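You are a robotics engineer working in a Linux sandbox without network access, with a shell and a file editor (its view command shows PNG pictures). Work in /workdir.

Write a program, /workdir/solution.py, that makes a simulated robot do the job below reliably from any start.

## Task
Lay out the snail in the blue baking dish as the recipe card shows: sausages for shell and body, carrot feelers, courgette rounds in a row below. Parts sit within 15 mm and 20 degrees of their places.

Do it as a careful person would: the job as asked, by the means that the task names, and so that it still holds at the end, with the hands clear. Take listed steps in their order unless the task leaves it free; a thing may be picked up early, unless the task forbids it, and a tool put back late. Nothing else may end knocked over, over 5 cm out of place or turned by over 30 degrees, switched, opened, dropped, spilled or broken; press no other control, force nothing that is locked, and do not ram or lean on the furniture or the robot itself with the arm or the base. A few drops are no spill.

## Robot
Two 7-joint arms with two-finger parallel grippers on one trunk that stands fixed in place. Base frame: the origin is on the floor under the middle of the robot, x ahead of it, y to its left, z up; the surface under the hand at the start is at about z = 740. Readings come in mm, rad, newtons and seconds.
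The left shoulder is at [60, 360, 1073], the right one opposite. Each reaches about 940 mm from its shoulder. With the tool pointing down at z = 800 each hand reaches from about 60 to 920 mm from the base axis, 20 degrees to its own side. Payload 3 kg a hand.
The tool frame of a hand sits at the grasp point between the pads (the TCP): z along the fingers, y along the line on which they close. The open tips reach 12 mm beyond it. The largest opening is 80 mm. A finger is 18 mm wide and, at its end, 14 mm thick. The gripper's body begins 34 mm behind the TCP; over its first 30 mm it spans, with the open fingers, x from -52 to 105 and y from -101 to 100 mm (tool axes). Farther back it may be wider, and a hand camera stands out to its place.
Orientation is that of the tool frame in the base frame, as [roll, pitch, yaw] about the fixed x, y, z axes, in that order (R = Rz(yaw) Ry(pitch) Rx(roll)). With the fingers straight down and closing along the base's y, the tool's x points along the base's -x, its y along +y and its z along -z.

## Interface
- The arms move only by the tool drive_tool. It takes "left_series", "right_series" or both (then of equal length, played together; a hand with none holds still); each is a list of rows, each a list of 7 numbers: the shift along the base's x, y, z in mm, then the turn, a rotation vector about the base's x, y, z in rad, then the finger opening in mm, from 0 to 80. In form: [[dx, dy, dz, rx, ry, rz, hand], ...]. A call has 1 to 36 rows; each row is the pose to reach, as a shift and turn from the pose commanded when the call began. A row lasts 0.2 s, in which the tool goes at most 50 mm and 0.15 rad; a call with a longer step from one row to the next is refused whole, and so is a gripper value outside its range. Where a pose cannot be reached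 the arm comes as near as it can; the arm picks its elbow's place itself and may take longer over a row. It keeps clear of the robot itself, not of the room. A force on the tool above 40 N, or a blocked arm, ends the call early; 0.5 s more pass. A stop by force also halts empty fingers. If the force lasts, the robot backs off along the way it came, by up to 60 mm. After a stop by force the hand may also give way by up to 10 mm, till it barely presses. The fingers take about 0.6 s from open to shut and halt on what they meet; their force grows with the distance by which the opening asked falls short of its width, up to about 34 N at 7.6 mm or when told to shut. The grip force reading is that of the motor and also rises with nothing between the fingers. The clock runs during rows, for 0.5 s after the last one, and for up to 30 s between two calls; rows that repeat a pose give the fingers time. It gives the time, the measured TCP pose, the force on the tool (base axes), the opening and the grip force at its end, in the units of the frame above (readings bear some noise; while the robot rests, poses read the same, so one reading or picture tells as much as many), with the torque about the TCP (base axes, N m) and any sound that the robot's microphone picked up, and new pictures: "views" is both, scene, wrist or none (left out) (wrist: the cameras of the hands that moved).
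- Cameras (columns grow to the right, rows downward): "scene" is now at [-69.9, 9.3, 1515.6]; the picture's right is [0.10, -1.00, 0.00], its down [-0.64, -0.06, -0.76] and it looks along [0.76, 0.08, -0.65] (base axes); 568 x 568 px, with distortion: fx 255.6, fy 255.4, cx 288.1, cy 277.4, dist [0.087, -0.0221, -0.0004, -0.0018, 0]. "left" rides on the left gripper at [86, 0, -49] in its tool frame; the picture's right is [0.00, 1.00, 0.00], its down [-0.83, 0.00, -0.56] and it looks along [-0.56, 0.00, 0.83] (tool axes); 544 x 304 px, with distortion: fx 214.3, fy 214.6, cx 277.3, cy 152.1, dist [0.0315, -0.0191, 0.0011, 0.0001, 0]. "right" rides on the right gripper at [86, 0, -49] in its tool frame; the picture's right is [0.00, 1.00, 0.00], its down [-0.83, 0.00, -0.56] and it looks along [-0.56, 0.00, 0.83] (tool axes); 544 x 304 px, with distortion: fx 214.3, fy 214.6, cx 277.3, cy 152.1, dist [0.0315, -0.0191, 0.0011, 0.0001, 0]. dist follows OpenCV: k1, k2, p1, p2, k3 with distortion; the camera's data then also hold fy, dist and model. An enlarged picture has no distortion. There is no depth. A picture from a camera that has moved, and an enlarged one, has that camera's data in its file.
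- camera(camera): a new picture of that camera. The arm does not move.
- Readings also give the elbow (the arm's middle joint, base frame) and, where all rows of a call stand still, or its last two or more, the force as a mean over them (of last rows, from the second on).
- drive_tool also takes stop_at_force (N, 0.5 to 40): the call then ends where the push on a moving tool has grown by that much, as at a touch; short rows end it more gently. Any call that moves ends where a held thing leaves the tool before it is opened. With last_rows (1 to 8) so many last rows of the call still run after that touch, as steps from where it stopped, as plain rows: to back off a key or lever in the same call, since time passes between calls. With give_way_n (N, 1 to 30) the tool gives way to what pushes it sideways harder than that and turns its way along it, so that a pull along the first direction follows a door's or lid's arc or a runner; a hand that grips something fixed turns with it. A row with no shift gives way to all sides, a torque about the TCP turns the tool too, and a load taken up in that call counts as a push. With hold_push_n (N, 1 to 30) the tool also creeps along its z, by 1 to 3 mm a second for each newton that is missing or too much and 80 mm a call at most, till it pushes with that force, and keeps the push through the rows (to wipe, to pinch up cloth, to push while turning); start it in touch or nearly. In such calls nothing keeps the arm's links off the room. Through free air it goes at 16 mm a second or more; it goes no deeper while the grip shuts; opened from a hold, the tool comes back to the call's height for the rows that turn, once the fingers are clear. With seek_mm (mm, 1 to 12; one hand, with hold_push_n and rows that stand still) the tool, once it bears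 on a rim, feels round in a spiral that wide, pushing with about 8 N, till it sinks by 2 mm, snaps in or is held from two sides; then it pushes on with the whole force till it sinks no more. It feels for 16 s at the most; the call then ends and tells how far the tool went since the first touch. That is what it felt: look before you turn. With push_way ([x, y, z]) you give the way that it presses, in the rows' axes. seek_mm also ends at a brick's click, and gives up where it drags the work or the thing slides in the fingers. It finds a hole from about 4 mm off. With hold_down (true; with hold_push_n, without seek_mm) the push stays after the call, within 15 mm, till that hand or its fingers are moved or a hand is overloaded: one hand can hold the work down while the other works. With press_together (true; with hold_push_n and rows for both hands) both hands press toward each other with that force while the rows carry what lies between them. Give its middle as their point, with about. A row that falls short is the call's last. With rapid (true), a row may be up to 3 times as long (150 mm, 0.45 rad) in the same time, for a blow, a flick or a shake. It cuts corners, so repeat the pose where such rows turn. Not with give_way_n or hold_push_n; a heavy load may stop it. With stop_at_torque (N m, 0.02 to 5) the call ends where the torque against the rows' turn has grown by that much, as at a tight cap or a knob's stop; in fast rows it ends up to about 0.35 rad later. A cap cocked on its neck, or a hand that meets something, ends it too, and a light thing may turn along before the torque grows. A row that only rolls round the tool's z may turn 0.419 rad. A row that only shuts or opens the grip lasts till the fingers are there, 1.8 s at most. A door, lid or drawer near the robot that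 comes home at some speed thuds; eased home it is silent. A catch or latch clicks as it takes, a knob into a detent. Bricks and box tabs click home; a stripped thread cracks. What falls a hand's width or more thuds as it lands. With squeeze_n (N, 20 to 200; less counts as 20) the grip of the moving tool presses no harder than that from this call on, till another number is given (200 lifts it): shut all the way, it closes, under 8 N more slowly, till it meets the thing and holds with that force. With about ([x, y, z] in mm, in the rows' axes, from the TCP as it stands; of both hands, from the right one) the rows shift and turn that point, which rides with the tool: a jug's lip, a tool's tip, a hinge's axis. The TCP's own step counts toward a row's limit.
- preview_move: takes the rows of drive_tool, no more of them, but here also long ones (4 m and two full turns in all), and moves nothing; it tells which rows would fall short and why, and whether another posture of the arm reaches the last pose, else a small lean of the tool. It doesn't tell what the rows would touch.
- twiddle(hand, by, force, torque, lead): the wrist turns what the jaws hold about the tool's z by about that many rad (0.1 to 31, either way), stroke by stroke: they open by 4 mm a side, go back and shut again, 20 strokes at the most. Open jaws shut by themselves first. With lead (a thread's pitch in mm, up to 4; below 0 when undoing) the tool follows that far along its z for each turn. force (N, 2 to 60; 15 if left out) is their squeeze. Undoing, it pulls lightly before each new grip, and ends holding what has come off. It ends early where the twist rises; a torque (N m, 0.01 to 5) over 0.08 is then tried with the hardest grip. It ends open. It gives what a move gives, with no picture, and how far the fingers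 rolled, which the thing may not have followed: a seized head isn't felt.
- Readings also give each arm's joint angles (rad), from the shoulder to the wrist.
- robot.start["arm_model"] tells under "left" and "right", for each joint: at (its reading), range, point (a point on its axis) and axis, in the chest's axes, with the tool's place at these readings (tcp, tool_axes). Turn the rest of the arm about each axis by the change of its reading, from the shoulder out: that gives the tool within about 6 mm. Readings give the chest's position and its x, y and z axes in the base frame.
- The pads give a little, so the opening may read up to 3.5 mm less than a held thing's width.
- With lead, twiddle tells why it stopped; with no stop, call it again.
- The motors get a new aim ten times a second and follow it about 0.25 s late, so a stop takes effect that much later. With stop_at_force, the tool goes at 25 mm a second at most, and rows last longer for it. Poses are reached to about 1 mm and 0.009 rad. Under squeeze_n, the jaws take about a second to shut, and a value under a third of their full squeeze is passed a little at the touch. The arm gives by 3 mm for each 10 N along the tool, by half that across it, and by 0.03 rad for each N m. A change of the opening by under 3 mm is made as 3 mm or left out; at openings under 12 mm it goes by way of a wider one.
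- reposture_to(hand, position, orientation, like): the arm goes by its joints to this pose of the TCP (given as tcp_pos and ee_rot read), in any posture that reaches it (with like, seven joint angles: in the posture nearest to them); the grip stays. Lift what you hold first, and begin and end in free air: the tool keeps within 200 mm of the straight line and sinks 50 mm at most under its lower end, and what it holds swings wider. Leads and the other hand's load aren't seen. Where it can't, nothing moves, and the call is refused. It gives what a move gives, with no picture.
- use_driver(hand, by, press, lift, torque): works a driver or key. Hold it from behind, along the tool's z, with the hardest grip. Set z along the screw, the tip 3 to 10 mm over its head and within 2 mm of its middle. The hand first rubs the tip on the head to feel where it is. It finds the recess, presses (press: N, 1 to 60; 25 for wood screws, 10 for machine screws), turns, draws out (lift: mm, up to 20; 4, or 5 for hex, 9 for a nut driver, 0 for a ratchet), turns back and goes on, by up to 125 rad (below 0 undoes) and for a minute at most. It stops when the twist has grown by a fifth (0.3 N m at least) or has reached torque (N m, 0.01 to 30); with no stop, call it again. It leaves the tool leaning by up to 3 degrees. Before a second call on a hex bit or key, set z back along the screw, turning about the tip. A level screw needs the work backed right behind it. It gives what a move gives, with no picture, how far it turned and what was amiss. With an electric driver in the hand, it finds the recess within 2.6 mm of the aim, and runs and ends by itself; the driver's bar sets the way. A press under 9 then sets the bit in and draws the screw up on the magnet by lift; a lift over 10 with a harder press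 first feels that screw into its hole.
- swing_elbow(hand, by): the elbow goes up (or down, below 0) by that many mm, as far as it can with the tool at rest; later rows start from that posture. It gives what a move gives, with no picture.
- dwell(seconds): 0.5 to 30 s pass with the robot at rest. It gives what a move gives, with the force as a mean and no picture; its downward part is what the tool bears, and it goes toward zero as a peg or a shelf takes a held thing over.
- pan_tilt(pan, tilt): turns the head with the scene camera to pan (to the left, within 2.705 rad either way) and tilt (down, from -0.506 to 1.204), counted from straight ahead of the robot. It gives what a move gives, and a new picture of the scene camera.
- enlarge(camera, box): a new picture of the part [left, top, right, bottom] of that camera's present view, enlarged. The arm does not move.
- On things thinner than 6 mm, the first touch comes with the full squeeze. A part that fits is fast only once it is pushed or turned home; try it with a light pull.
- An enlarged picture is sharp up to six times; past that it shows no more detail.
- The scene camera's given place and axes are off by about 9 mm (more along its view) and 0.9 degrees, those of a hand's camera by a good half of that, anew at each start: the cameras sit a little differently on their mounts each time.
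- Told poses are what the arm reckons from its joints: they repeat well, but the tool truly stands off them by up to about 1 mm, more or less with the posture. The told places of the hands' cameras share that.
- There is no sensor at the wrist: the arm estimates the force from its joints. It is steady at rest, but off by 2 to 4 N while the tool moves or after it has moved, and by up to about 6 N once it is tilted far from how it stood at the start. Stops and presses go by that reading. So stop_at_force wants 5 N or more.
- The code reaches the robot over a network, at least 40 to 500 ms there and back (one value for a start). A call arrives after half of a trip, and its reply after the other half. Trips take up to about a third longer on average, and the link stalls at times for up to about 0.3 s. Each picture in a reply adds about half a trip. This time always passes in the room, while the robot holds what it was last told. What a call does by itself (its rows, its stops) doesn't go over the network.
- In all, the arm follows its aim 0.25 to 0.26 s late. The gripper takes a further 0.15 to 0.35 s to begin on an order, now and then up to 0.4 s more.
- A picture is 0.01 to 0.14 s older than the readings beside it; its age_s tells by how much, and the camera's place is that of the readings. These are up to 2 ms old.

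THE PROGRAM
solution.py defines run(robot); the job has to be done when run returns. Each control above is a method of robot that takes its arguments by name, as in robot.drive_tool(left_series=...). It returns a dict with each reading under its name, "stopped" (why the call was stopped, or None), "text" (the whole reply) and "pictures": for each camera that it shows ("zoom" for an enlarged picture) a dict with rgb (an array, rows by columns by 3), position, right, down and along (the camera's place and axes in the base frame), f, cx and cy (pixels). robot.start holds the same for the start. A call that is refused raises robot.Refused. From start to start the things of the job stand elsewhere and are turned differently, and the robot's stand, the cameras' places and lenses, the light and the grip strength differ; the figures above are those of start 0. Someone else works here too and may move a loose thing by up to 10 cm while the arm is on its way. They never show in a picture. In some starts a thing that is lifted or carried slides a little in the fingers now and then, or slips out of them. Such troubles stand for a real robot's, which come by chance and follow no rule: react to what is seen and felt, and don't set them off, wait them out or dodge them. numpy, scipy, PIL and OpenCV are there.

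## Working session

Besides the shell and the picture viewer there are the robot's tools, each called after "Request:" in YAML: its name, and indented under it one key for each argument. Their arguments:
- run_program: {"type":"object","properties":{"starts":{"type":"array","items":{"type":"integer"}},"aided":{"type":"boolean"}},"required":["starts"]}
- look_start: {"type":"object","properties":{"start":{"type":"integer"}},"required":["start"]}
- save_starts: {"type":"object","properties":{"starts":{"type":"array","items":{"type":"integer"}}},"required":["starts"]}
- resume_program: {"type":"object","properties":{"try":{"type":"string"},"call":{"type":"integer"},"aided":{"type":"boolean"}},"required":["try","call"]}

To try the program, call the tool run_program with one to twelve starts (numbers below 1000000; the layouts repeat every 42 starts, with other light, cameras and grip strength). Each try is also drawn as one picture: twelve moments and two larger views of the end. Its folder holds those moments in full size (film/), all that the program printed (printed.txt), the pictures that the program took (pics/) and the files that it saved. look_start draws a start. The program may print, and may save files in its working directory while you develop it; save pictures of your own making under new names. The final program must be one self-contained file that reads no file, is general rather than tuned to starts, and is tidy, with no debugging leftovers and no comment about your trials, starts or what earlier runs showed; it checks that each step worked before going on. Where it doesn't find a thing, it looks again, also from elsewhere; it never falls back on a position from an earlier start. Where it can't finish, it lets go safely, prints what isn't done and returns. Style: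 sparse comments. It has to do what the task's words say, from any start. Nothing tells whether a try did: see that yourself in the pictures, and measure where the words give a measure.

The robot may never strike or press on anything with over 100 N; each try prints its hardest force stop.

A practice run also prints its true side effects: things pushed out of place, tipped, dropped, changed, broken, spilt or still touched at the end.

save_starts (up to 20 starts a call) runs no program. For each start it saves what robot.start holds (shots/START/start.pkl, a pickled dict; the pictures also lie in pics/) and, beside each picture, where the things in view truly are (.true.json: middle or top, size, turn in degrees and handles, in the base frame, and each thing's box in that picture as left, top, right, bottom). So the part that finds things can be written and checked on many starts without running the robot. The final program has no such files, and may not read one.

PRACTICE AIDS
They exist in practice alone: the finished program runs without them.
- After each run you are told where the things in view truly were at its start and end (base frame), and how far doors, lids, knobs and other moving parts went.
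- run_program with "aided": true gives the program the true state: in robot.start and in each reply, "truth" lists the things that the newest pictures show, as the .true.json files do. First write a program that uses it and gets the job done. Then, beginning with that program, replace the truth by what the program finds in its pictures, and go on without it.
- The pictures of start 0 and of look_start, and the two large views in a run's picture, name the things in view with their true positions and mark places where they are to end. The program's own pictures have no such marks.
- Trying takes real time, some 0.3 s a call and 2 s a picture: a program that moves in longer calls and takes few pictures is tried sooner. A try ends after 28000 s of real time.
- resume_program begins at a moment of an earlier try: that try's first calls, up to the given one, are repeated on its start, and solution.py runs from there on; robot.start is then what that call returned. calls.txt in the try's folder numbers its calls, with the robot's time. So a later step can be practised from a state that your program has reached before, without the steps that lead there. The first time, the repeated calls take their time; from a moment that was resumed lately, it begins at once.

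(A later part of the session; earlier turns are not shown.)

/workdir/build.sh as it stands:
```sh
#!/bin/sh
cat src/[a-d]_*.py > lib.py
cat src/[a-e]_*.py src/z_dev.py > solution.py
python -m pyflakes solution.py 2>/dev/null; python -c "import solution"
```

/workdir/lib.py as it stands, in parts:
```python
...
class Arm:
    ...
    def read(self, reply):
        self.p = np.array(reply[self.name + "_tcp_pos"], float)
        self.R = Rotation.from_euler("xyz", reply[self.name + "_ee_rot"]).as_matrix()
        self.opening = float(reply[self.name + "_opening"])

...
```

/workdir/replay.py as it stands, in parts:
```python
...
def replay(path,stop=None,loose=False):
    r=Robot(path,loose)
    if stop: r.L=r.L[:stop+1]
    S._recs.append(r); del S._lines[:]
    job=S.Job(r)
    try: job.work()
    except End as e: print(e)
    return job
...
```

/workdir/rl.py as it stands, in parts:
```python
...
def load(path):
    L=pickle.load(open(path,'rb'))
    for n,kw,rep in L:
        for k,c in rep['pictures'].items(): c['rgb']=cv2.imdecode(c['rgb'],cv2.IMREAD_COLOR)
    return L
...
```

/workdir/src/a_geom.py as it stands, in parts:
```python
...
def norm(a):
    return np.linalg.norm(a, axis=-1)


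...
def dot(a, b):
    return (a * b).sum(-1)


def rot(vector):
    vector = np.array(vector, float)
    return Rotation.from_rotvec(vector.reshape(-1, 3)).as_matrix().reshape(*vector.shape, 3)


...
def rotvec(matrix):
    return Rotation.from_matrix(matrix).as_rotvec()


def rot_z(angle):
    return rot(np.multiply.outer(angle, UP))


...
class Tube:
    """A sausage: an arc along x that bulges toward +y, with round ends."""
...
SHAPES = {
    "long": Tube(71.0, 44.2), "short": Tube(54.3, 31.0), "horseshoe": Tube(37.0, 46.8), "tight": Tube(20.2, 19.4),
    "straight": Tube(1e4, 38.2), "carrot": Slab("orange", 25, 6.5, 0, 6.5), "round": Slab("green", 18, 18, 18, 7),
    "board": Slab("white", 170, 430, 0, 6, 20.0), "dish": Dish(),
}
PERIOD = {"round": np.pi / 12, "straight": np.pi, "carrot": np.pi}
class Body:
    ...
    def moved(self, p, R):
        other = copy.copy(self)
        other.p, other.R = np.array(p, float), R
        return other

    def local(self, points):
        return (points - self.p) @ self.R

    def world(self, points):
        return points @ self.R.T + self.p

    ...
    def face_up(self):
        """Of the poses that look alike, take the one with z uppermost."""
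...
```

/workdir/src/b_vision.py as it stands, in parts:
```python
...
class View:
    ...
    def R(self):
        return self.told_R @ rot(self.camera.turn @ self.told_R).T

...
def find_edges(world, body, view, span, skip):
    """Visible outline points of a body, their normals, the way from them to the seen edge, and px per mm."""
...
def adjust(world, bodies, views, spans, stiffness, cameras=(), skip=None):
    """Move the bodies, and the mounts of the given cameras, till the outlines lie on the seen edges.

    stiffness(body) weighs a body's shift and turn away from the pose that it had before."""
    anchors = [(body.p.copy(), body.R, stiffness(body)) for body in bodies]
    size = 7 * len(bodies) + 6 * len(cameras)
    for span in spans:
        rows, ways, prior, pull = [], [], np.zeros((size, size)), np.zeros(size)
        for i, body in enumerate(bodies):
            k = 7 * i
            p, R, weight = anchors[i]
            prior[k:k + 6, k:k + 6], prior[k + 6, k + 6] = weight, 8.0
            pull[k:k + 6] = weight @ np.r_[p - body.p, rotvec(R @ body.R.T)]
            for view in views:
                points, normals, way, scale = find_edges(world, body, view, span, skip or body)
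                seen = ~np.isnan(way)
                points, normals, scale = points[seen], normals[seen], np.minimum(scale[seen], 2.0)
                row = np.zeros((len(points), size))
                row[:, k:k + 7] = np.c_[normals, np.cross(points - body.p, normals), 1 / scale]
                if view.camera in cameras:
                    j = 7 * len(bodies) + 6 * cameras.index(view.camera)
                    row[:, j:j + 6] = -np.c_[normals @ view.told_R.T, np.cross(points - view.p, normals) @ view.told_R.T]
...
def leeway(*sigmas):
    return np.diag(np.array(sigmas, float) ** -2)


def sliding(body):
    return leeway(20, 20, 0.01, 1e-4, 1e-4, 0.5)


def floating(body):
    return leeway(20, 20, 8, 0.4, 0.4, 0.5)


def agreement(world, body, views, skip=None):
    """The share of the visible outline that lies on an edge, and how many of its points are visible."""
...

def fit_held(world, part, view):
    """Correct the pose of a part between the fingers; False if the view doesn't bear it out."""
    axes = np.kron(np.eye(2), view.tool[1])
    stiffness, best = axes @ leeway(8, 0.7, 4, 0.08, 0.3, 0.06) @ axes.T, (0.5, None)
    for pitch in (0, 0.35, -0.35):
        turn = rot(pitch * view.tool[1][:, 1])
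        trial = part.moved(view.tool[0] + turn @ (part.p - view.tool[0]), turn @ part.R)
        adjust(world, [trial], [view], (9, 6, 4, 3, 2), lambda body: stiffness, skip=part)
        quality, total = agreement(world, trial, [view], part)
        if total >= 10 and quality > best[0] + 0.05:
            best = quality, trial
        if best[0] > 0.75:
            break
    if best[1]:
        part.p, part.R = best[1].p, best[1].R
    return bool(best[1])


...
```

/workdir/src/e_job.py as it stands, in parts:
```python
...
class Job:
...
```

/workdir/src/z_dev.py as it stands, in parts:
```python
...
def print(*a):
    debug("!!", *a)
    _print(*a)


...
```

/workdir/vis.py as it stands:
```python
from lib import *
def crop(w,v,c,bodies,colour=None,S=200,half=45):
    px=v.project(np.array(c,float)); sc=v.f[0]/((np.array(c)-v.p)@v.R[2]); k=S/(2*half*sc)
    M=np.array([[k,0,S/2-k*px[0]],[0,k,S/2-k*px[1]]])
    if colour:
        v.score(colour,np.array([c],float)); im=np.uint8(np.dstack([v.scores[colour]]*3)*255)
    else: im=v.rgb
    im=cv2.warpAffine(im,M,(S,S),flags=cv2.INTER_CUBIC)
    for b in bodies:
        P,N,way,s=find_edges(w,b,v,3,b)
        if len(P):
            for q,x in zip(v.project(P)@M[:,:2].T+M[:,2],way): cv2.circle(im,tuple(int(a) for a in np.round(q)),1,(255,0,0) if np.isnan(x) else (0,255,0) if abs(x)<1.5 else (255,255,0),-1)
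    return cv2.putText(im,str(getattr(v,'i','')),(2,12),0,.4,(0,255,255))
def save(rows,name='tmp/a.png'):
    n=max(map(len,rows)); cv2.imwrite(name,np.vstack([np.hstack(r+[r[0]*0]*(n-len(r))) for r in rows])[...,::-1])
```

View /workdir/runs/014_start0/film.png

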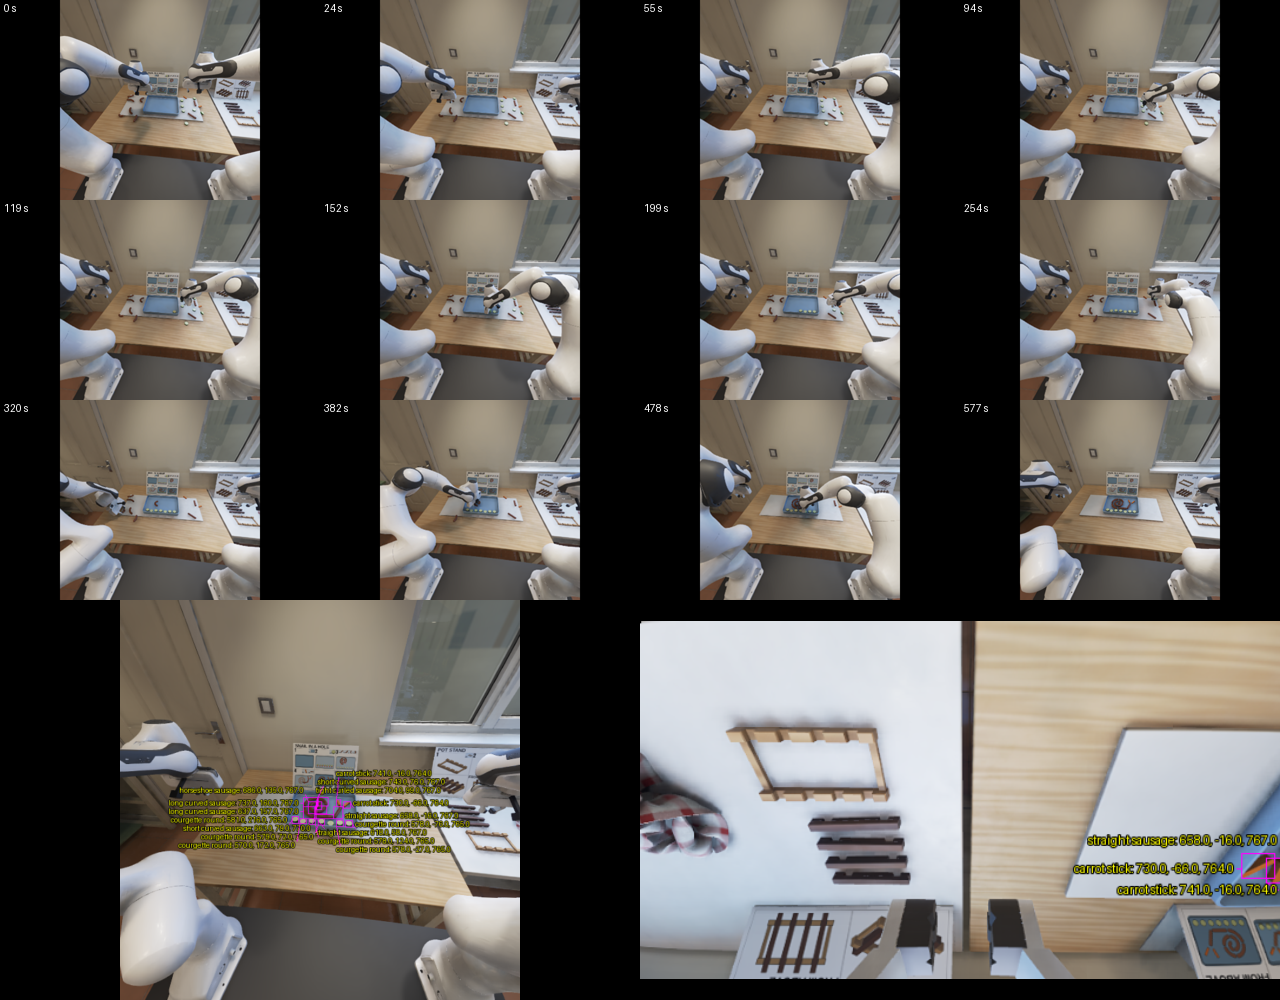

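```bash
cd /workdir && cat runs/014_start0/debug.txt | cut -c1-170; ls runs/014_start0 runs/014_start0/film
```

```text
[19] ('round', 150, -95.3, 0) try 1
[19]   right takes round [ 605.3 -174.2  759. ] tilt 0 cost 0.9 direct True lean 14
[20]    dish 0.49/21
[22]    opening 33.2 for 36.0
[23]    held True 0.99 [-4.2  0.4  3.3] [ 0.4 -5.1 -0. ] 33.2
[23]    dish 0.90/18
[23]    aim cost 0.1 shift [ 0.  0. -0.]
[26]    track round [575.2 -80.1 765. ] known True 4.5 0.00
[26] ('round', 100, -95.3, 0) try 1
[26]   right takes round [ 678.5 -169.2  759. ] tilt 0 cost 0.7 direct True lean 7
[27]    dish 0.89/13
[29]    opening 33.0 for 36.0
[30]    held True 0.95 [-3.1  0.6  2.6] [-0.4 -3.9  0. ] 32.9
[30]    dish 0.90/15
[30]    aim cost 0.0 shift [ 0.  0. -0.]
[33]    track round [575.5 -30.5 765. ] known True 4.4 0.00
[33] ('round', 50, -95.3, 0) try 1
[33]   right takes round [ 458.9 -190.7  747. ] tilt 0 cost 0.6 direct True lean 7
[34]    dish 0.00/0
[36]    opening 33.4 for 36.0
[38]    held True 1.00 [-4.3  0.3  4. ] [-0.4 -4.8 -0.3] 33.1
[38]    dish 0.62/12
[38]    aim cost 0.4 shift [-2.  0. -0.]
[42]    track round [573.   19.8 765. ] known True 3.1 0.00
[42] ('round', 0, -95.3, 0) try 1
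[42]   right takes round [ 773.4 -172.3  759. ] tilt 0 cost 0.6 direct True lean 7
[43]    dish 0.66/15
[45]    opening 33.4 for 36.0
[46]    held True 1.00 [-5.6 -0.1  3.6] [-0.8 -4.9 -0.3] 33.2
[46]    dish 0.49/12
[46]    aim cost 0.1 shift [ 0.  0. -0.]
[51]    track round [574.9  69.9 765. ] known True 4.5 0.00
[51] ('round', -50, -95.3, 0) try 1
[51]   right takes round [ 634.5 -294.7  759. ] tilt 0 cost 0.6 direct True lean 7
[52]    dish 0.00/0
[54]    opening 33.1 for 36.0
[55]    held True 0.95 [-5.1  0.1  3.2] [ 0.1 -4.9 -0. ] 33.1
[55]    dish 0.49/12
[55]    aim cost 0.0 shift [ 0.  0. -0.]
[58]    track round [574.7 120.  765. ] known True 5.0 0.00
[58] ('round', -100, -95.3, 0) try 1
[58]   right takes round [ 603.8 -373.1  753.1] tilt 28 cost 1.1 direct True lean 21
[59]    dish 0.88/62
[61]    opening 33.8 for 36.6
[62]    held True 1.00 [-6.   0.1  3.4] [ 1.2 -1.6  0.1] 33.4
[62]    dish 0.71/10
[62]    aim cost 0.1 shift [ 0.  0. -0.]
[66]    track round [575.3 169.8 765. ] known True 5.2 0.00
[66] ('round', -150, -95.3, 0) try 1
[66]   right takes round [ 830.  -331.6  759. ] tilt 0 cost 1.4 direct True lean 7
[67]    dish 0.00/0
[69]    opening 33.4 for 36.0
[71]    held True 1.00 [-3.6 -0.   3.4] [-0.3 -4.7  0. ] 33.1
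[71]    dish 0.99/15
[71]    aim cost 1.0 shift [ 4.  0. -0.]
[75]    track round [578.9 220.1 765. ] known True 4.4 0.00
[75] ('horseshoe', -64.0, 17.8, 90) try 1
[75]   left takes horseshoe [739.9 325.3 761. ] tilt 0 cost 0.4 direct True lean 0
[77]    dish 0.97/12
[79]    opening 19.2 for 20.1
[80]    held True 0.85 [-2.2  0.3  3.5] [ 1.2 -0.7  2.4] 18.6
[80]    dish 0.84/39
[80]    aim cost 0.0 shift [ 0.  0. -0.]
[83]    track horseshoe [688.2 134.4 767. ] known True 3.3 0.08
[83] ('tight', -24.0, 34.8, -90) try 1
[83]   left takes tight [489.3 475.1 752.9] tilt 57 cost 4.2 direct False lean 21
[84]    dish 0.43/33
[86]    opening 47.9 for 50.7
[86]    relay costs [2.1 2.3 2.2 2.3 2.3 2.3]
[87]    held True 0.97 [-1.6  0.8  3.2] [-1.7 -3.9 -2.2] 46.3
[87]    dish 0.00/0
[90]    track tight [548.8 467.4 761. ] known True 1.8 0.01
[90] ('tight', -24.0, 34.8, -90) try 2
[90]   left takes tight [547.6 466.2 761. ] tilt 0 cost 0.9 direct True lean 0
[92]    dish 0.00/0
[92]    track tight [547.6 466.2 761. ] known True 2.6 0.02
[94]    opening 48.1 for 51.7
[95]    held True 0.96 [-5.6  0.5  4.5] [-1.3 -5.6  0.2] 46.6
[95]    dish 0.64/24
[95]    aim cost 0.0 shift [ 0.  0. -0.]
[98]    track tight [704.9  94.  767. ] known True 6.3 0.01
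[98] ('long', -85.1, 63.1, 45) try 1
[98]   left takes long [719.7 453.6 761. ] tilt 0 cost 2.4 direct True lean 0
[99]    dish 0.00/0
[101]    opening 17.5 for 19.3
[102]    held True 0.72 [-1.   0.3  4. ] [0.  1.4 2.4] 17.5
[102]    dish 0.72/24
[102]    aim cost 2.3 shift [ 4.  4. -0.]
[105]    track long [736.9 159.1 767. ] known True 1.6 0.05
[105] ('long', -85.2, -27.5, 135) try 1
[105]   left takes long [553.8 397.3 761. ] tilt 0 cost 2.5 direct True lean 0
[106]    dish 0.10/3
[108]    opening 17.9 for 19.3
[109]    held True 0.74 [0.9 0.5 0.7] [ 0.7  2.3 -3.6] 17.4
[109]    dish 0.38/15
[109]    aim cost 1.5 shift [-4.  2. -0.]
[112] ('short', -4.4, 69.8, -45) try 1
[112]   left takes short [795.  480.3 761. ] tilt 0 cost 0.3 direct True lean 0
[113]    dish 0.00/0
[115]    opening 17.8 for 19.5
[116]    held True 0.63 [ 2.   0.7 -0.5] [ 0.2  4.3 -0.7] 17.5
[116]    dish 0.88/19
[116]    aim cost 0.5 shift [0.  0.  0.6]
[117]    set-down stop [-0.4 -0.2  1.7] stopped in row 4 (left hand): the force on the tool changed by as much as was asked; the commanded pose now lies on the row's line
[119]    track short [739.6  74.4 767. ] known True 4.1 0.03
[119] ('short', -4.4, -0.5, -135) try 1
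[119]   left takes short [467.  316.2 753. ] tilt 43 cost 2.6 direct False lean 0
[120]    dish 0.00/0
[122]    opening 17.4 for 19.2
[122]    relay costs [1.  0.9 0.9 0.9 0.9 0.9]
[123]    held True 0.69 [-3.1  0.4 -1. ] [ -0.8 -15.    0.2] 17.2
[123]    dish 0.00/0
[126]    track short [553.1 407.2 761. ] known True 2.1 0.16
[126] ('short', -4.4, -0.5, -135) try 2
[126]   left takes short [555.1 406.5 761. ] tilt 0 cost 0.3 direct True lean 0
[127]    dish 0.00/0
[129]    opening 17.2 for 19.5
[130]    held True 0.69 [-5.1 -0.2  5.7] [-0.8 -6.2 -1.7] 17.2
[130]    dish 0.92/21
[130]    aim cost 0.2 shift [ 0.  0. -0.]
[133]    track short [670.1  74.6 767. ] known True 8.3 0.02
[133] ('straight', 12.5, -52.6, 0) try 1
[133]   right takes straight [ 549.1 -255.6  761. ] tilt 0 cost 0.4 direct True lean 0
[135]    dish 0.00/0
[137]    opening 16.2 for 18.6
[138]    held True 0.92 [ 0.4 -0.3 -0.1] [0.  0.6 0.4] 15.7
[138]    dish 0.92/17
[138]    aim cost 0.0 shift [ 0. -0. -0.]
[139]    set-down stop [ 0.7 -0.   0.5] stopped in row 4 (right hand): the force on the tool changed by as much as was asked; the commanded pose now lies on the row's lin
[141] ('straight', 85.5, -12.0, 68) try 1
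[141]   right takes straight [ 740.5 -321.5  761. ] tilt 0 cost 0.1 direct True lean 0
[142]    dish 0.00/0
[144]    opening 16.6 for 18.6
[145]    held True 0.83 [ 0.2 -0.3 -0.2] [ 0.  -1.2 -0.8] 16.4
[145]    dish 0.91/19
[145]    aim cost 0.0 shift [ 0.  0. -0.]
[148]    track horseshoe [686.2 136.  767. ] known True 4.1 0.13
[148]    track short [664.2  80.4 767. ] known True 4.0 0.03
[148] ('carrot', 86.0, 71.6, 108) try 1
[148]   right takes carrot [ 837.8 -216.4  758.5] tilt 0 cost 0.3 direct True lean 7
[149]    dish 0.38/11
[151]    opening 12.4 for 13.0
[152]    held True 0.89 [0.6 0.6 0.7] [ 1.   2.4 -0.1] 12.4
[152]    dish 0.76/34
[152]    aim cost 0.2 shift [ 0. -0. -0.]
[153]    set-down stop [-0.1  0.4 -0.2] stopped in row 4 (right hand): the force on the tool changed by as much as was asked; the commanded pose now lies on the row's lin
[155]    track short [661.6  83.3 767. ] known True 2.8 0.05
[155] ('carrot', 137.3, 61.5, 50) try 1
[155]   right takes carrot [ 698.4 -373.1  753.4] tilt 20 cost 0.7 direct True lean 9
[156]    dish 0.00/0
[158]    opening 12.6 for 14.2
[159]    held True 0.96 [-1.6  0.3  0.1] [ 2.1  0.7 -0.5] 12.6
[159]    dish 0.59/19
[159]    aim cost 1.3 shift [0.  0.  0.2]
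[162]    track carrot [731.9 -67.  764.5] known True 3.0 0.00
[169]    dish 0.79/62
[169]    dish 0.92/111
[169]    dish 0.76/98
[169]    dish 0.96/63
[169]    dish 0.97/113
[169]    dish 0.78/95
[170] ('round', 150, -95.3, 0) [578.9 -76.4 765. ] [3.7 3.7 0. ] 0
[170] ('round', 100, -95.3, 0) [578.3 -26.7 765. ] [3.3 3.5 0. ] 0
[170] ('round', 50, -95.3, 0) [570.   22.4 765. ] [-4.9  2.5  0. ] 0
[170] ('round', 0, -95.3, 0) [580.   72.9 765. ] [5.1 3.  0. ] 0
[170] ('round', -50, -95.3, 0) [579.1 124.6 765. ] [4.3 4.7 0. ] 0
[170] ('round', -100, -95.3, 0) [570.  172.7 765. ] [-4.8  2.8  0. ] 0
[170] ('round', -150, -95.3, 0) [581.1 216.4 765. ] [ 6.4 -3.5  0. ] 0
[170] ('horseshoe', -64.0, 17.8, 90) [686.4 136.4 767. ] [-1.6  2.3  0. ] 4
[170] ('tight', -24.0, 34.8, -90) [704.7 100.5 767. ] [-0.3  6.4 -0. ] 2
[170] ('long', -85.1, 63.1, 45) [737.5 161.4 767. ] [4.3 6.2 0. ] 3
[170] ('long', -85.2, -27.5, 135) [637.6 157.7 767. ] [-5.   2.6 -0. ] 3
[170] ('short', -4.4, 69.8, -45) [743.5  77.7 767. ] [ 3.5  3.2 -0. ] 2
[170] ('short', -4.4, -0.5, -135) [665.3  80.3 767. ] [-4.4  5.9  0. ] 1
[170] ('straight', 12.5, -52.6, 0) [617.9  58.2 767. ] [ 0.3  0.8 -0. ] 0
[170] ('straight', 85.5, -12.0, 68) [658.4 -14.8 767. ] [ 0.   0.7 -0. ] 1
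[170] ('carrot', 86.0, 71.6, 108) [741.6 -15.6 764.5] [-0.3  0.3  0. ] 1
[170] ('carrot', 137.3, 61.5, 50) [730.4 -64.9 764.5] [-1.5  2.3 -0. ] 0
[170] !! The snail is laid out.
[170] real 809 s, cpu 44 s
runs/014_start0:
calls.txt
debug.txt
film
film.png
log.pkl
pics
printed.txt
solution.py

runs/014_start0/film:
00_0s.png
01_24s.png
02_55s.png
03_94s.png
04_119s.png
05_152s.png
06_199s.png
07_254s.png
08_320s.png
09_382s.png
10_478s.png
11_577s.png
```

```bash
cd /workdir && cat > t_held.py <<'EOF'
import sys,numpy as np,cv2,replay,solution as S,pickle
sys.modules['lib']=S
import vis
cases=[]
orig=S.fit_held
def hook(world,part,view):
    before=part.moved(part.p,part.R); r=orig(world,part,view)
    import copy
    w=copy.copy(world); w.parts=[p.moved(p.p,p.R) for p in world.parts if p is not part]
    for p in w.parts: p.views=[]
    after=part.moved(part.p,part.R); before.views=after.views=[]
    cases.append((w,before,after,view)); return r
S.fit_held=hook
job=replay.replay(sys.argv[1])
print([(a.camera.shift,np.degrees(a.camera.turn)) for a in job.arms])
for c in cases: c[3].scores={}
pickle.dump(cases,open('tmp/held.pkl','wb'))
EOF
python t_held.py runs/014_start0/log.pkl
cat > t_held2.py <<'EOF'
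import sys,numpy as np,cv2,solution as S,pickle
sys.modules['lib']=S
import vis
cases=pickle.load(open('tmp/held.pkl','rb'))
ims=[vis.crop(w,v,b.p,[b],S=400,half=50) for w,b,a,v in [cases[i] for i in map(int,sys.argv[1:])]]
vis.save([ims[i:i+3] for i in range(0,len(ims),3)])
EOF
python t_held2.py 0 3 7 9 10 14 15 17 18
```

```text
[(array([ 4.7,  1.5, -7.3]), array([-0.2,  0.5, -0.5])), (array([ 1.3, -3. ,  7.4]), array([ 0. ,  0.3, -0.2]))]
```

View /workdir/tmp/a.png

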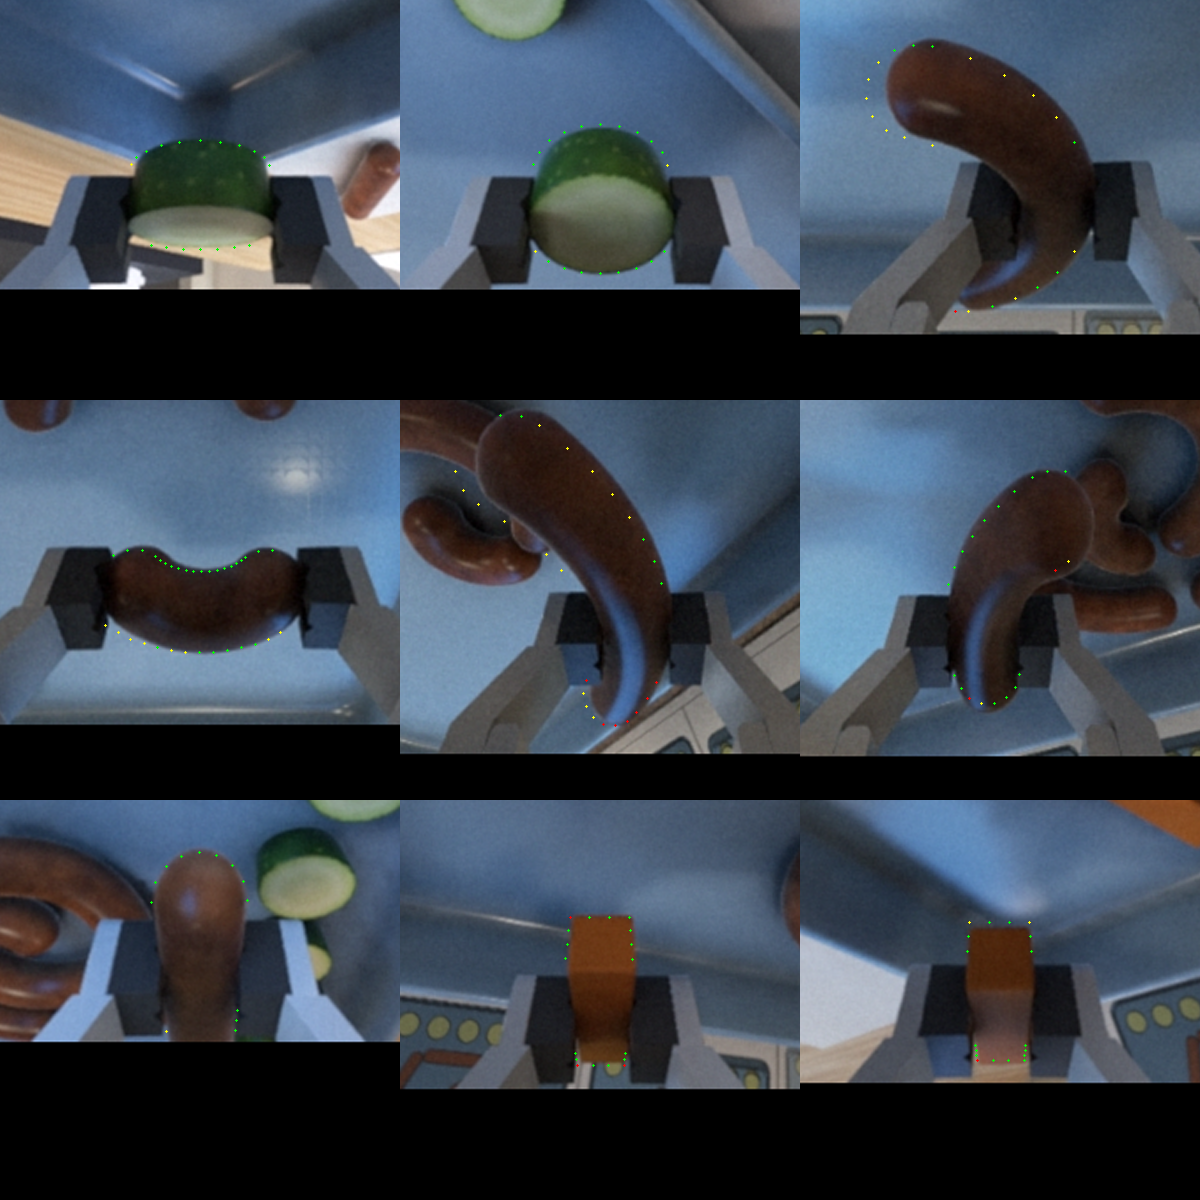

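```bash
cd /workdir && cat > t_shape.py <<'EOF'
import sys,numpy as np,cv2,replay,solution as S,pickle,copy
sys.modules['lib']=S
cases=[]
orig=S.Job.check_parts
def hook(self,view):
    r=orig(self,view)
    w=copy.copy(self.world); w.parts=[p.moved(p.p,p.R) for p in self.world.parts]
    cases.append((w,view,self.world.parts.index(self.last))); return r
S.Job.check_parts=hook
job=replay.replay(sys.argv[1])
for w,v,i in cases:
    v.scores={}
    for p in w.parts:
        for x in p.views: x.scores={}
pickle.dump(cases,open('tmp/hover.pkl','wb'))
EOF
python t_shape.py runs/014_start0/log.pkl
cat > t_shape2.py <<'EOF'
import sys,numpy as np,cv2,solution as S,pickle,collections
sys.modules['lib']=S
import vis
np.set_printoptions(suppress=True,precision=2,linewidth=200)
cases=pickle.load(open('tmp/hover.pkl','rb'))
D=collections.defaultdict(list)
for w,v,i in cases:
    p=w.parts[i]
    for x in p.views:
        P,N,way,sc=S.find_edges(w,p,x,3,p); ok=abs(np.nan_to_num(way,nan=9))<2.5
        if p.kind in('round','carrot'): cls=np.where(abs(N@p.R[:,2])<0.3,'side','rim')
        else:
            L=p.local(P)-9.3*(N@p.R); d=np.minimum(S.norm(L-p.shape.beads[0]),S.norm(L-p.shape.beads[-1])); T=np.where((S.norm(L-p.shape.beads[0])<1)[:,None],-p.shape.tangents[0],p.shape.tangents[-1])
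            cls=np.where((d<0.5)&(S.dot(N@p.R,T)>0.6),'cap',np.where(d<0.5,'shoulder',np.where(abs(N@p.R[:,2])>0.5,'top','side')))
        for c,a,b in zip(cls[ok],way[ok],sc[ok]): D[(p.kind,c)].append((a,b))
for k in sorted(D):
    a=np.array(D[k]); A=np.c_[np.ones(len(a)),1/a[:,1]]
    print(k,len(a),'mm,px',np.linalg.lstsq(A,a[:,0],rcond=None)[0],'near mean',a[a[:,1]>1.2,0].mean().round(2),'far mean',a[a[:,1]<1.2,0].mean().round(2) if (a[:,1]<1.2).any() else None,'sd',a[:,0].std().round(2))
ims=[vis.crop(w,v,w.parts[i].p,[w.parts[i]],S=400,half=60 if w.parts[i].kind!='round' else 30) for w,v,i in [cases[i] for i in map(int,sys.argv[1:])]]
vis.save([ims[i:i+3] for i in range(0,len(ims),3)])
EOF
python t_shape2.py 0 14 15 18 20 24 29 31 34
```

```text
('carrot', np.str_('rim')) 112 mm,px [-0.62  0.35] near mean -0.43 far mean -0.18 sd 0.82
('carrot', np.str_('side')) 230 mm,px [ 0.08 -0.07] near mean 0.01 far mean 0.07 sd 0.55
('horseshoe', np.str_('cap')) 43 mm,px [ 0.11 -0.24] near mean -0.18 far mean -0.12 sd 0.42
('horseshoe', np.str_('shoulder')) 44 mm,px [ 0.11 -0.06] near mean 0.01 far mean 0.04 sd 0.49
('horseshoe', np.str_('side')) 88 mm,px [-0.02  0.38] near mean 0.22 far mean 0.52 sd 0.53
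('horseshoe', np.str_('top')) 42 mm,px [-0.65  0.58] near mean -0.62 far mean 0.18 sd 0.59
('long', np.str_('cap')) 75 mm,px [ 0.16 -0.29] near mean -0.08 far mean -0.11 sd 0.61
('long', np.str_('shoulder')) 95 mm,px [ 0.21 -0.21] near mean 0.05 far mean -0.0 sd 0.58
('long', np.str_('side')) 214 mm,px [0.19 0.16] near mean 0.31 far mean 0.38 sd 0.55
('long', np.str_('top')) 46 mm,px [-0.18  0.44] near mean 0.17 far mean 0.24 sd 0.63
('round', np.str_('rim')) 600 mm,px [ 0.09 -0.03] near mean 0.07 far mean 0.04 sd 0.48
('round', np.str_('side')) 528 mm,px [0.05 0.62] near mean 0.43 far mean 0.78 sd 0.71
('short', np.str_('cap')) 105 mm,px [-0.53  0.46] near mean -0.18 far mean -0.07 sd 0.73
('short', np.str_('shoulder')) 116 mm,px [ 0.54 -0.43] near mean 0.31 far mean 0.03 sd 0.73
('short', np.str_('side')) 225 mm,px [-0.1  0.5] near mean 0.24 far mean 0.42 sd 0.83
('short', np.str_('top')) 108 mm,px [ 0.41 -0.27] near mean 0.22 far mean 0.06 sd 0.77
('straight', np.str_('cap')) 60 mm,px [ 0.27 -0.43] near mean 0.05 far mean -0.27 sd 0.31
('straight', np.str_('shoulder')) 79 mm,px [ 0.61 -0.33] near mean 0.42 far mean 0.2 sd 0.38
('straight', np.str_('side')) 170 mm,px [0.22 0.33] near mean 0.44 far mean 0.61 sd 0.44
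('straight', np.str_('top')) 58 mm,px [ 2.12 -4.26] near mean 0.55 far mean None sd 0.41
('tight', np.str_('cap')) 54 mm,px [ 0.68 -0.19] near mean 0.53 far mean 0.47 sd 0.82
('tight', np.str_('shoulder')) 67 mm,px [ 1.07 -1.08] near mean 0.19 far mean -0.14 sd 0.75
('tight', np.str_('side')) 69 mm,px [ 0.48 -0.08] near mean 0.44 far mean -0.11 sd 0.51
('tight', np.str_('top')) 96 mm,px [-0.12  0.52] near mean 0.26 far mean 0.54 sd 0.81
```

View /workdir/tmp/a.png

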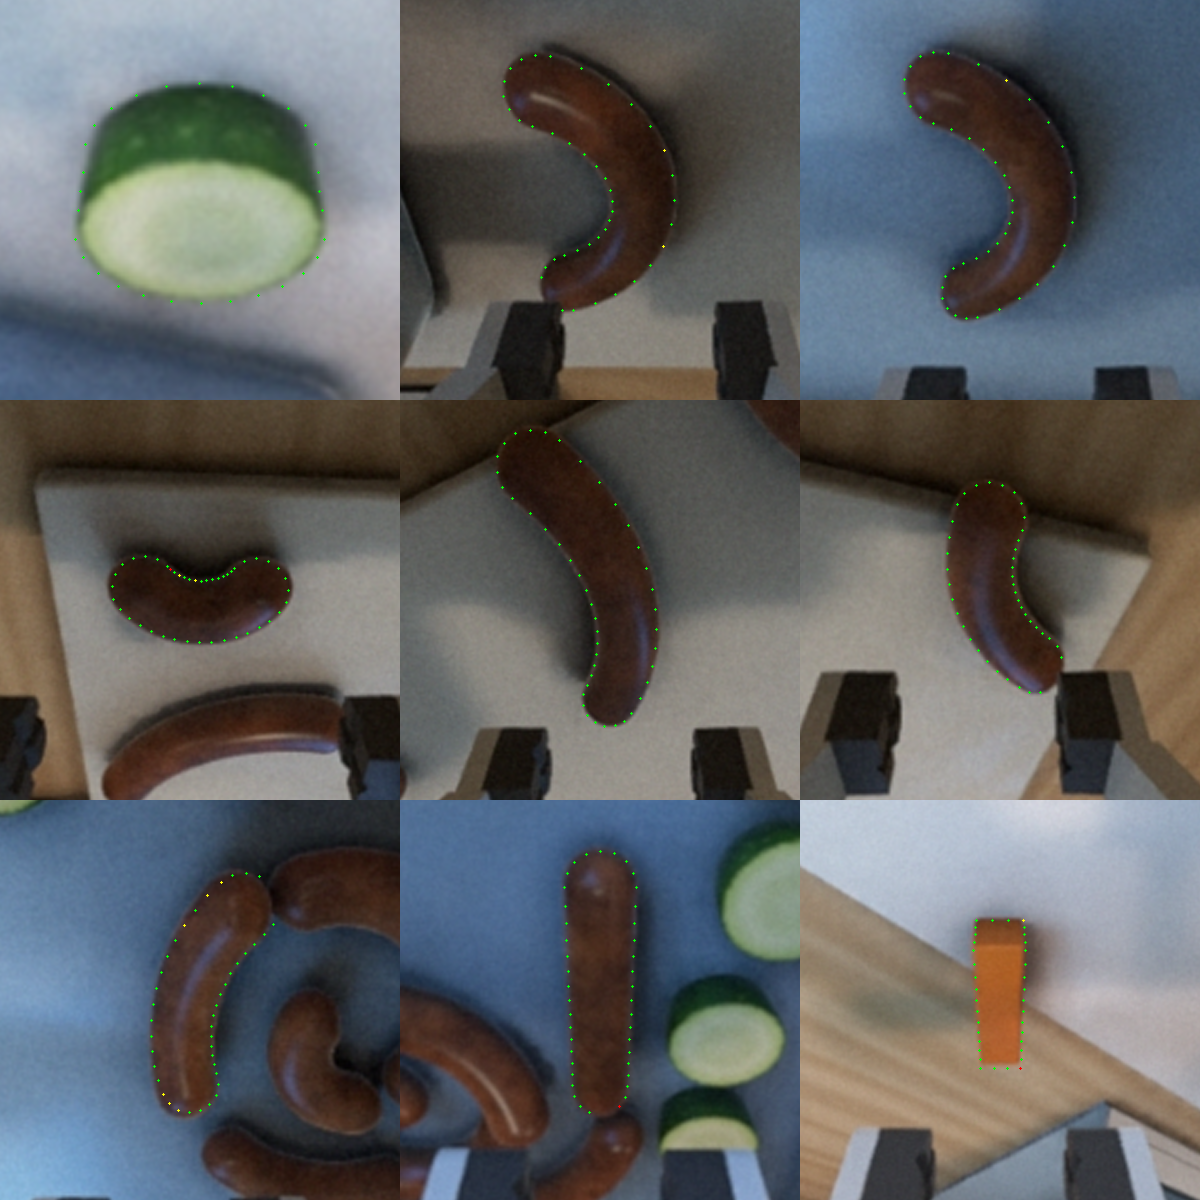

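```bash
cd /workdir && cat > t_held.py <<'EOF'
import sys,numpy as np,cv2,replay,solution as S,pickle,copy,os
sys.modules['lib']=S
cases=[]; cur={}
orig=S.fit_held; lg=S.Job.let_go; cp=S.Job.check_parts
def hook(world,part,view):
    before=part.moved(part.p,part.R); r=orig(world,part,view)
    w=copy.copy(world); w.parts=[p.moved(p.p,p.R) for p in world.parts if p is not part]
    for p in w.parts: p.views=[]
    before.views=[]
    cur.clear(); cur.update(w=w,before=before,view=view,part=part); return r
def hook2(self,arm,gap):
    cur['tool']=(arm.p,arm.R); return lg(self,arm,gap)
def hook3(self,view):
    r=cp(self,view)
    if 'tool' in cur:
        p=cur.pop('part'); cur['after']=p.moved(p.p,p.R); cur['after'].views=[]; cur['view'].scores={}
        if p.known: cases.append(dict(cur))
        cur.clear()
    return r
S.fit_held=hook; S.Job.let_go=hook2; S.Job.check_parts=hook3
job=replay.replay(sys.argv[1])
pickle.dump(cases,open('tmp/held_%s.pkl'%sys.argv[1].split('/')[1],'wb')); print(len(cases))
EOF
python t_held.py runs/014_start0/log.pkl
python - <<'EOF'
p='/workdir/src/b_vision.py'; s=open(p).read()
s=s.replace('''    stiffness(body) weighs a body's shift and turn away from the pose that it had before."""''','''    stiffness(body) weighs a body's shift and turn away from the pose that it had before, and its blur in px."""''')
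s=s.replace('''            prior[k:k + 6, k:k + 6], prior[k + 6, k + 6] = weight, 8.0
            pull[k:k + 6] = weight @ np.r_[p - body.p, rotvec(R @ body.R.T)]
''','''            prior[k:k + 7, k:k + 7] = weight
            pull[k:k + 7] = weight @ np.r_[p - body.p, rotvec(R @ body.R.T), 0]
''')
s=s.replace("leeway(20, 20, 0.01, 1e-4, 1e-4, 0.5)","leeway(20, 20, 0.01, 1e-4, 1e-4, 0.5, 0.35)").replace("leeway(20, 20, 8, 0.4, 0.4, 0.5)","leeway(20, 20, 8, 0.4, 0.4, 0.5, 0.35)")
s=s.replace('''    axes = np.kron(np.eye(2), view.tool[1])
    stiffness, best = axes @ leeway(8, 0.7, 4, 0.08, 0.3, 0.06) @ axes.T, (0.5, None)
    for pitch in (0, 0.35, -0.35):
        turn = rot(pitch * view.tool[1][:, 1])
        trial = part.moved(view.tool[0] + turn @ (part.p - view.tool[0]), turn @ part.R)
''','''    p, R, _ = view.tool
    pivot, to_tool = p + 5 * R[:, 2], np.eye(7)
    to_tool[:3, :3], to_tool[:3, 3:6], to_tool[3:6, 3:6] = R.T, np.cross(pivot - part.p, R.T), R.T
    stiffness, best = to_tool.T @ leeway(*HELD) @ to_tool, (0.5, None)
    for pitch in (0, 0.35, -0.35):
        turn = rot(pitch * R[:, 1])
        trial = part.moved(pivot + turn @ (part.p - pivot), turn @ part.R)
''')
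s=s.replace("def fit_held(","HELD = 1.5, 0.4, 1.0, 0.03, 0.06, 0.08, 1.5\n\n\ndef fit_held(")
open(p,'w').write(s)
EOF
./build.sh
cat > t_held3.py <<'EOF'
import sys,numpy as np,solution as S,pickle,glob
sys.modules['lib']=S
np.set_printoptions(suppress=True,precision=1,linewidth=200)
cases=[c for f in sorted(glob.glob('tmp/held_*.pkl')) for c in pickle.load(open(f,'rb'))]
def err(c,b):
    p,R,_=c['view'].tool; q,Q=c['tool']
    b=b.moved(q+Q@R.T@(b.p-p),Q@R.T@b.R); b.face_up(); a=c['after']
    d=(b.p-a.p); per=S.PERIOD.get(b.kind,2*np.pi); dy=0 if b.kind=='round' else (b.yaw-a.yaw+per/2)%per-per/2
    return np.r_[d@S.rot_z(np.arctan2(Q[1,0],Q[0,0])),np.degrees(dy),np.degrees(b.tilt)]
def ev(H,show=False):
    E=[]
    for c in cases:
        b=c['before'].moved(c['before'].p,c['before'].R); q=0
        if H: S.HELD=H; S.fit_held(c['w'],b,c['view']); q=S.agreement(c['w'],b,[c['view']])[0]
        E.append(err(c,b))
        if show: print(f"{b.kind:10s}",err(c,c['before']),'->',E[-1],f'{q:.2f}')
    E=np.array(E); print(H,'rms',np.sqrt((E**2).mean(0)),'max',abs(E).max(0))
if __name__=='__main__':
    ev(None); ev((1.5,0.4,1.0,0.03,0.06,0.08,1.5),True)
    for H in [(0.7,0.4,0.7,0.03,0.06,0.08,1.5),(0.7,0.4,0.7,0.01,0.02,0.08,1.5),(0.5,0.4,0.5,0.01,0.02,0.1,1.5),(0.5,0.8,0.5,0.03,0.02,0.1,1.5),(0.3,0.4,0.3,0.01,0.015,0.1,1.5)]: ev(H)
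EOF
python t_held3.py
```

```text
19
None rms [ 1.7  0.9  3.6  0.9 10.9] max [ 5.2  2.   7.7  2.5 42.6]
round      [0.2 0.4 1.4 0.  4.9] -> [0.  0.2 0.9 0.  1.6] 0.91
round      [-1.1 -0.2  1.1  0.   4. ] -> [-1.1 -0.5  0.6  0.   1.7] 0.89
round      [0.3 0.6 3.6 0.  4.9] -> [0.8 0.3 2.9 0.  2.9] 0.87
round      [0.2 0.  4.2 0.  5. ] -> [-0.3  0.1  3.9  0.   2.6] 0.81
round      [0.2 0.3 2.7 0.  4.7] -> [-0.4  0.3  2.5  0.   1.6] 0.88
round      [0.2 0.  3.4 0.  2.2] -> [-0.6 -0.   3.1  0.   0.9] 0.72
round      [-0.7 -0.3  3.   0.   4.7] -> [-0.4 -0.3  2.2  0.   1.6] 0.94
horseshoe  [-0.8  1.9  2.4 -2.4  1.6] -> [-0.6  1.7  2.6 -8.3  1.2] 0.85
tight      [-1.7  2.   6.6 -1.7 14.1] -> [-0.2  1.7  6.3  0.9 16.1] 0.96
tight      [-1.2  0.3  4.3  0.6  5.5] -> [-0.7  0.3  3.7 -1.1  3.9] 0.84
long       [-0.   1.4  3.1 -0.2  1.4] -> [ 1.3  0.3  3.  -4.6  2. ] 0.68
long       [-1.2 -0.6  0.1 -0.4  2.3] -> [-0.7 -0.6 -0.7  0.5  3.9] 0.61
short      [ 1.9  1.8  1.8 -2.5  4.1] -> [ 2.1  1.1  1.3 -1.   2.2] 0.63
short      [ 5.2  0.8  7.7 -0.1 42.6] -> [ 3.6  0.7  9.6 -0.6 46.5] 0.68
short      [-3.7  1.2  6.  -0.9  6.3] -> [-3.1  1.7  6.1  1.2  8.4] 0.68
straight   [ 0.4  0.   0.4 -0.1  0.6] -> [ 0.6  0.1  0.4 -0.2  1. ] 0.92
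straight   [-0.  -0.4 -0.1  0.2  1.2] -> [ 0.2 -0.3 -0.2  1.1  0.4] 0.84
carrot     [-0.7  0.5  0.6  0.6  2.5] -> [-0.4  0.   0.3  0.3  1.6] 0.88
carrot     [-1.3  0.5 -1.  -0.1  2.3] -> [-2.   0.2 -0.4  0.6  2.3] 0.88
(1.5, 0.4, 1.0, 0.03, 0.06, 0.08, 1.5) rms [ 1.4  0.8  3.6  2.3 11.6] max [ 3.6  1.7  9.6  8.3 46.5]
(0.7, 0.4, 0.7, 0.03, 0.06, 0.08, 1.5) rms [ 1.6  0.8  3.5  2.3 11.3] max [ 5.2  1.8  7.7  8.3 42.6]
(0.7, 0.4, 0.7, 0.01, 0.02, 0.08, 1.5) rms [ 1.6  0.9  3.4  2.2 11. ] max [ 5.4  1.9  7.6  8.  42.7]
(0.5, 0.4, 0.5, 0.01, 0.02, 0.1, 1.5) rms [ 1.6  0.9  3.4  2.2 11. ] max [ 5.3  1.9  7.6  7.8 42.7]
(0.5, 0.8, 0.5, 0.03, 0.02, 0.1, 1.5) rms [ 1.6  0.8  3.4  2.  11. ] max [ 5.3  2.   7.6  7.  42.8]
(0.3, 0.4, 0.3, 0.01, 0.015, 0.1, 1.5) rms [ 1.6  0.9  3.5  2.1 11. ] max [ 5.2  1.8  7.7  7.1 42.7]
```

```bash
cd /workdir && cat > t_held4.py <<'EOF'
from t_held3 import *
import vis
ims=[]
for c in cases:
    b0=c['before']
    if b0.kind not in('horseshoe','long','short'): continue
    p,R,op=c['view'].tool
    out=[]
    for H,k in [((1.5,1,1.5,0.8,0.1,0.1,1.5),1),((1.5,1,1.5,0.03,0.1,0.1,1.5),1.15),((1.5,1,1.5,0.03,0.1,0.1,1.5),1.3)]:
        b=b0.moved(b0.p,b0.R); sh=S.SHAPES[b.kind]
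        if k!=1:
            b.shape=S.Tube(sh.bend*k,sh.half_length); b.p=b.p+b.R@(sh.beads[7]-b.shape.beads[7])
        S.HELD=H; S.fit_held(c['w'],b,c['view']); q=S.agreement(c['w'],b,[c['view']])[0]
        out.append(f"{q:.2f} {(b.p-b0.p)@R} {np.degrees(S.rotvec(b.R@b0.R.T)@R)}")
        if len(ims)<9: ims.append(vis.crop(c['w'],c['view'],b0.p,[b],S=400,half=55))
    print(b.kind,op,' | '.join(out))
vis.save([ims[i:i+3] for i in range(0,len(ims),3)])
EOF
python t_held4.py
```

```text
horseshoe 18.6 0.86 [ 0.5  0.6 -0.3] [ 1.3 -0.   5.3] | 0.82 [-0.1  2.3  0.3] [0.4 3.3 2.2] | 0.80 [ 0.1  2.9 -0.3] [0.6 5.4 1.9]
long 17.5 0.76 [0.  1.5 1.2] [-7.   2.   1.8] | 0.74 [0.7 2.1 0.1] [0.2 2.4 2.3] | 0.70 [ 0.7  2.5 -0.9] [0.4 4.2 3.6]
long 17.4 0.69 [0.8 0.1 0.9] [ 5.   1.6 -2.3] | 0.68 [ 1.6 -0.8 -0.2] [-0.2  3.4 -2.2] | 0.67 [ 2.2 -1.7 -1.1] [ 0.7  7.5 -2.5]
short 17.5 0.61 [-0.   1.1  0.2] [ 6.2  0.1 -1.6] | 0.74 [0.1 1.8 0.6] [-0.   1.9 -1.3] | 0.73 [0.  2.1 0.7] [-0.1  1.7 -1.1]
short 17.2 0.67 [-0.3  0.5 -2.5] [-14.2 -12.2  -2.1] | 0.62 [-1.1  0.8 -1.6] [ -0.  -10.2   0.3] | 0.68 [-0.5  0.5  0.1] [ 0.1 -1.   1.2]
short 17.2 0.71 [-0.2 -0.5 -0.5] [ 2.7  2.2 -2.1] | 0.79 [ 0.1 -0.5 -1.2] [ 0.9  5.  -2.8] | 0.72 [ 0.6 -0.4 -1.1] [ 0.7  6.9 -2.6]
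```

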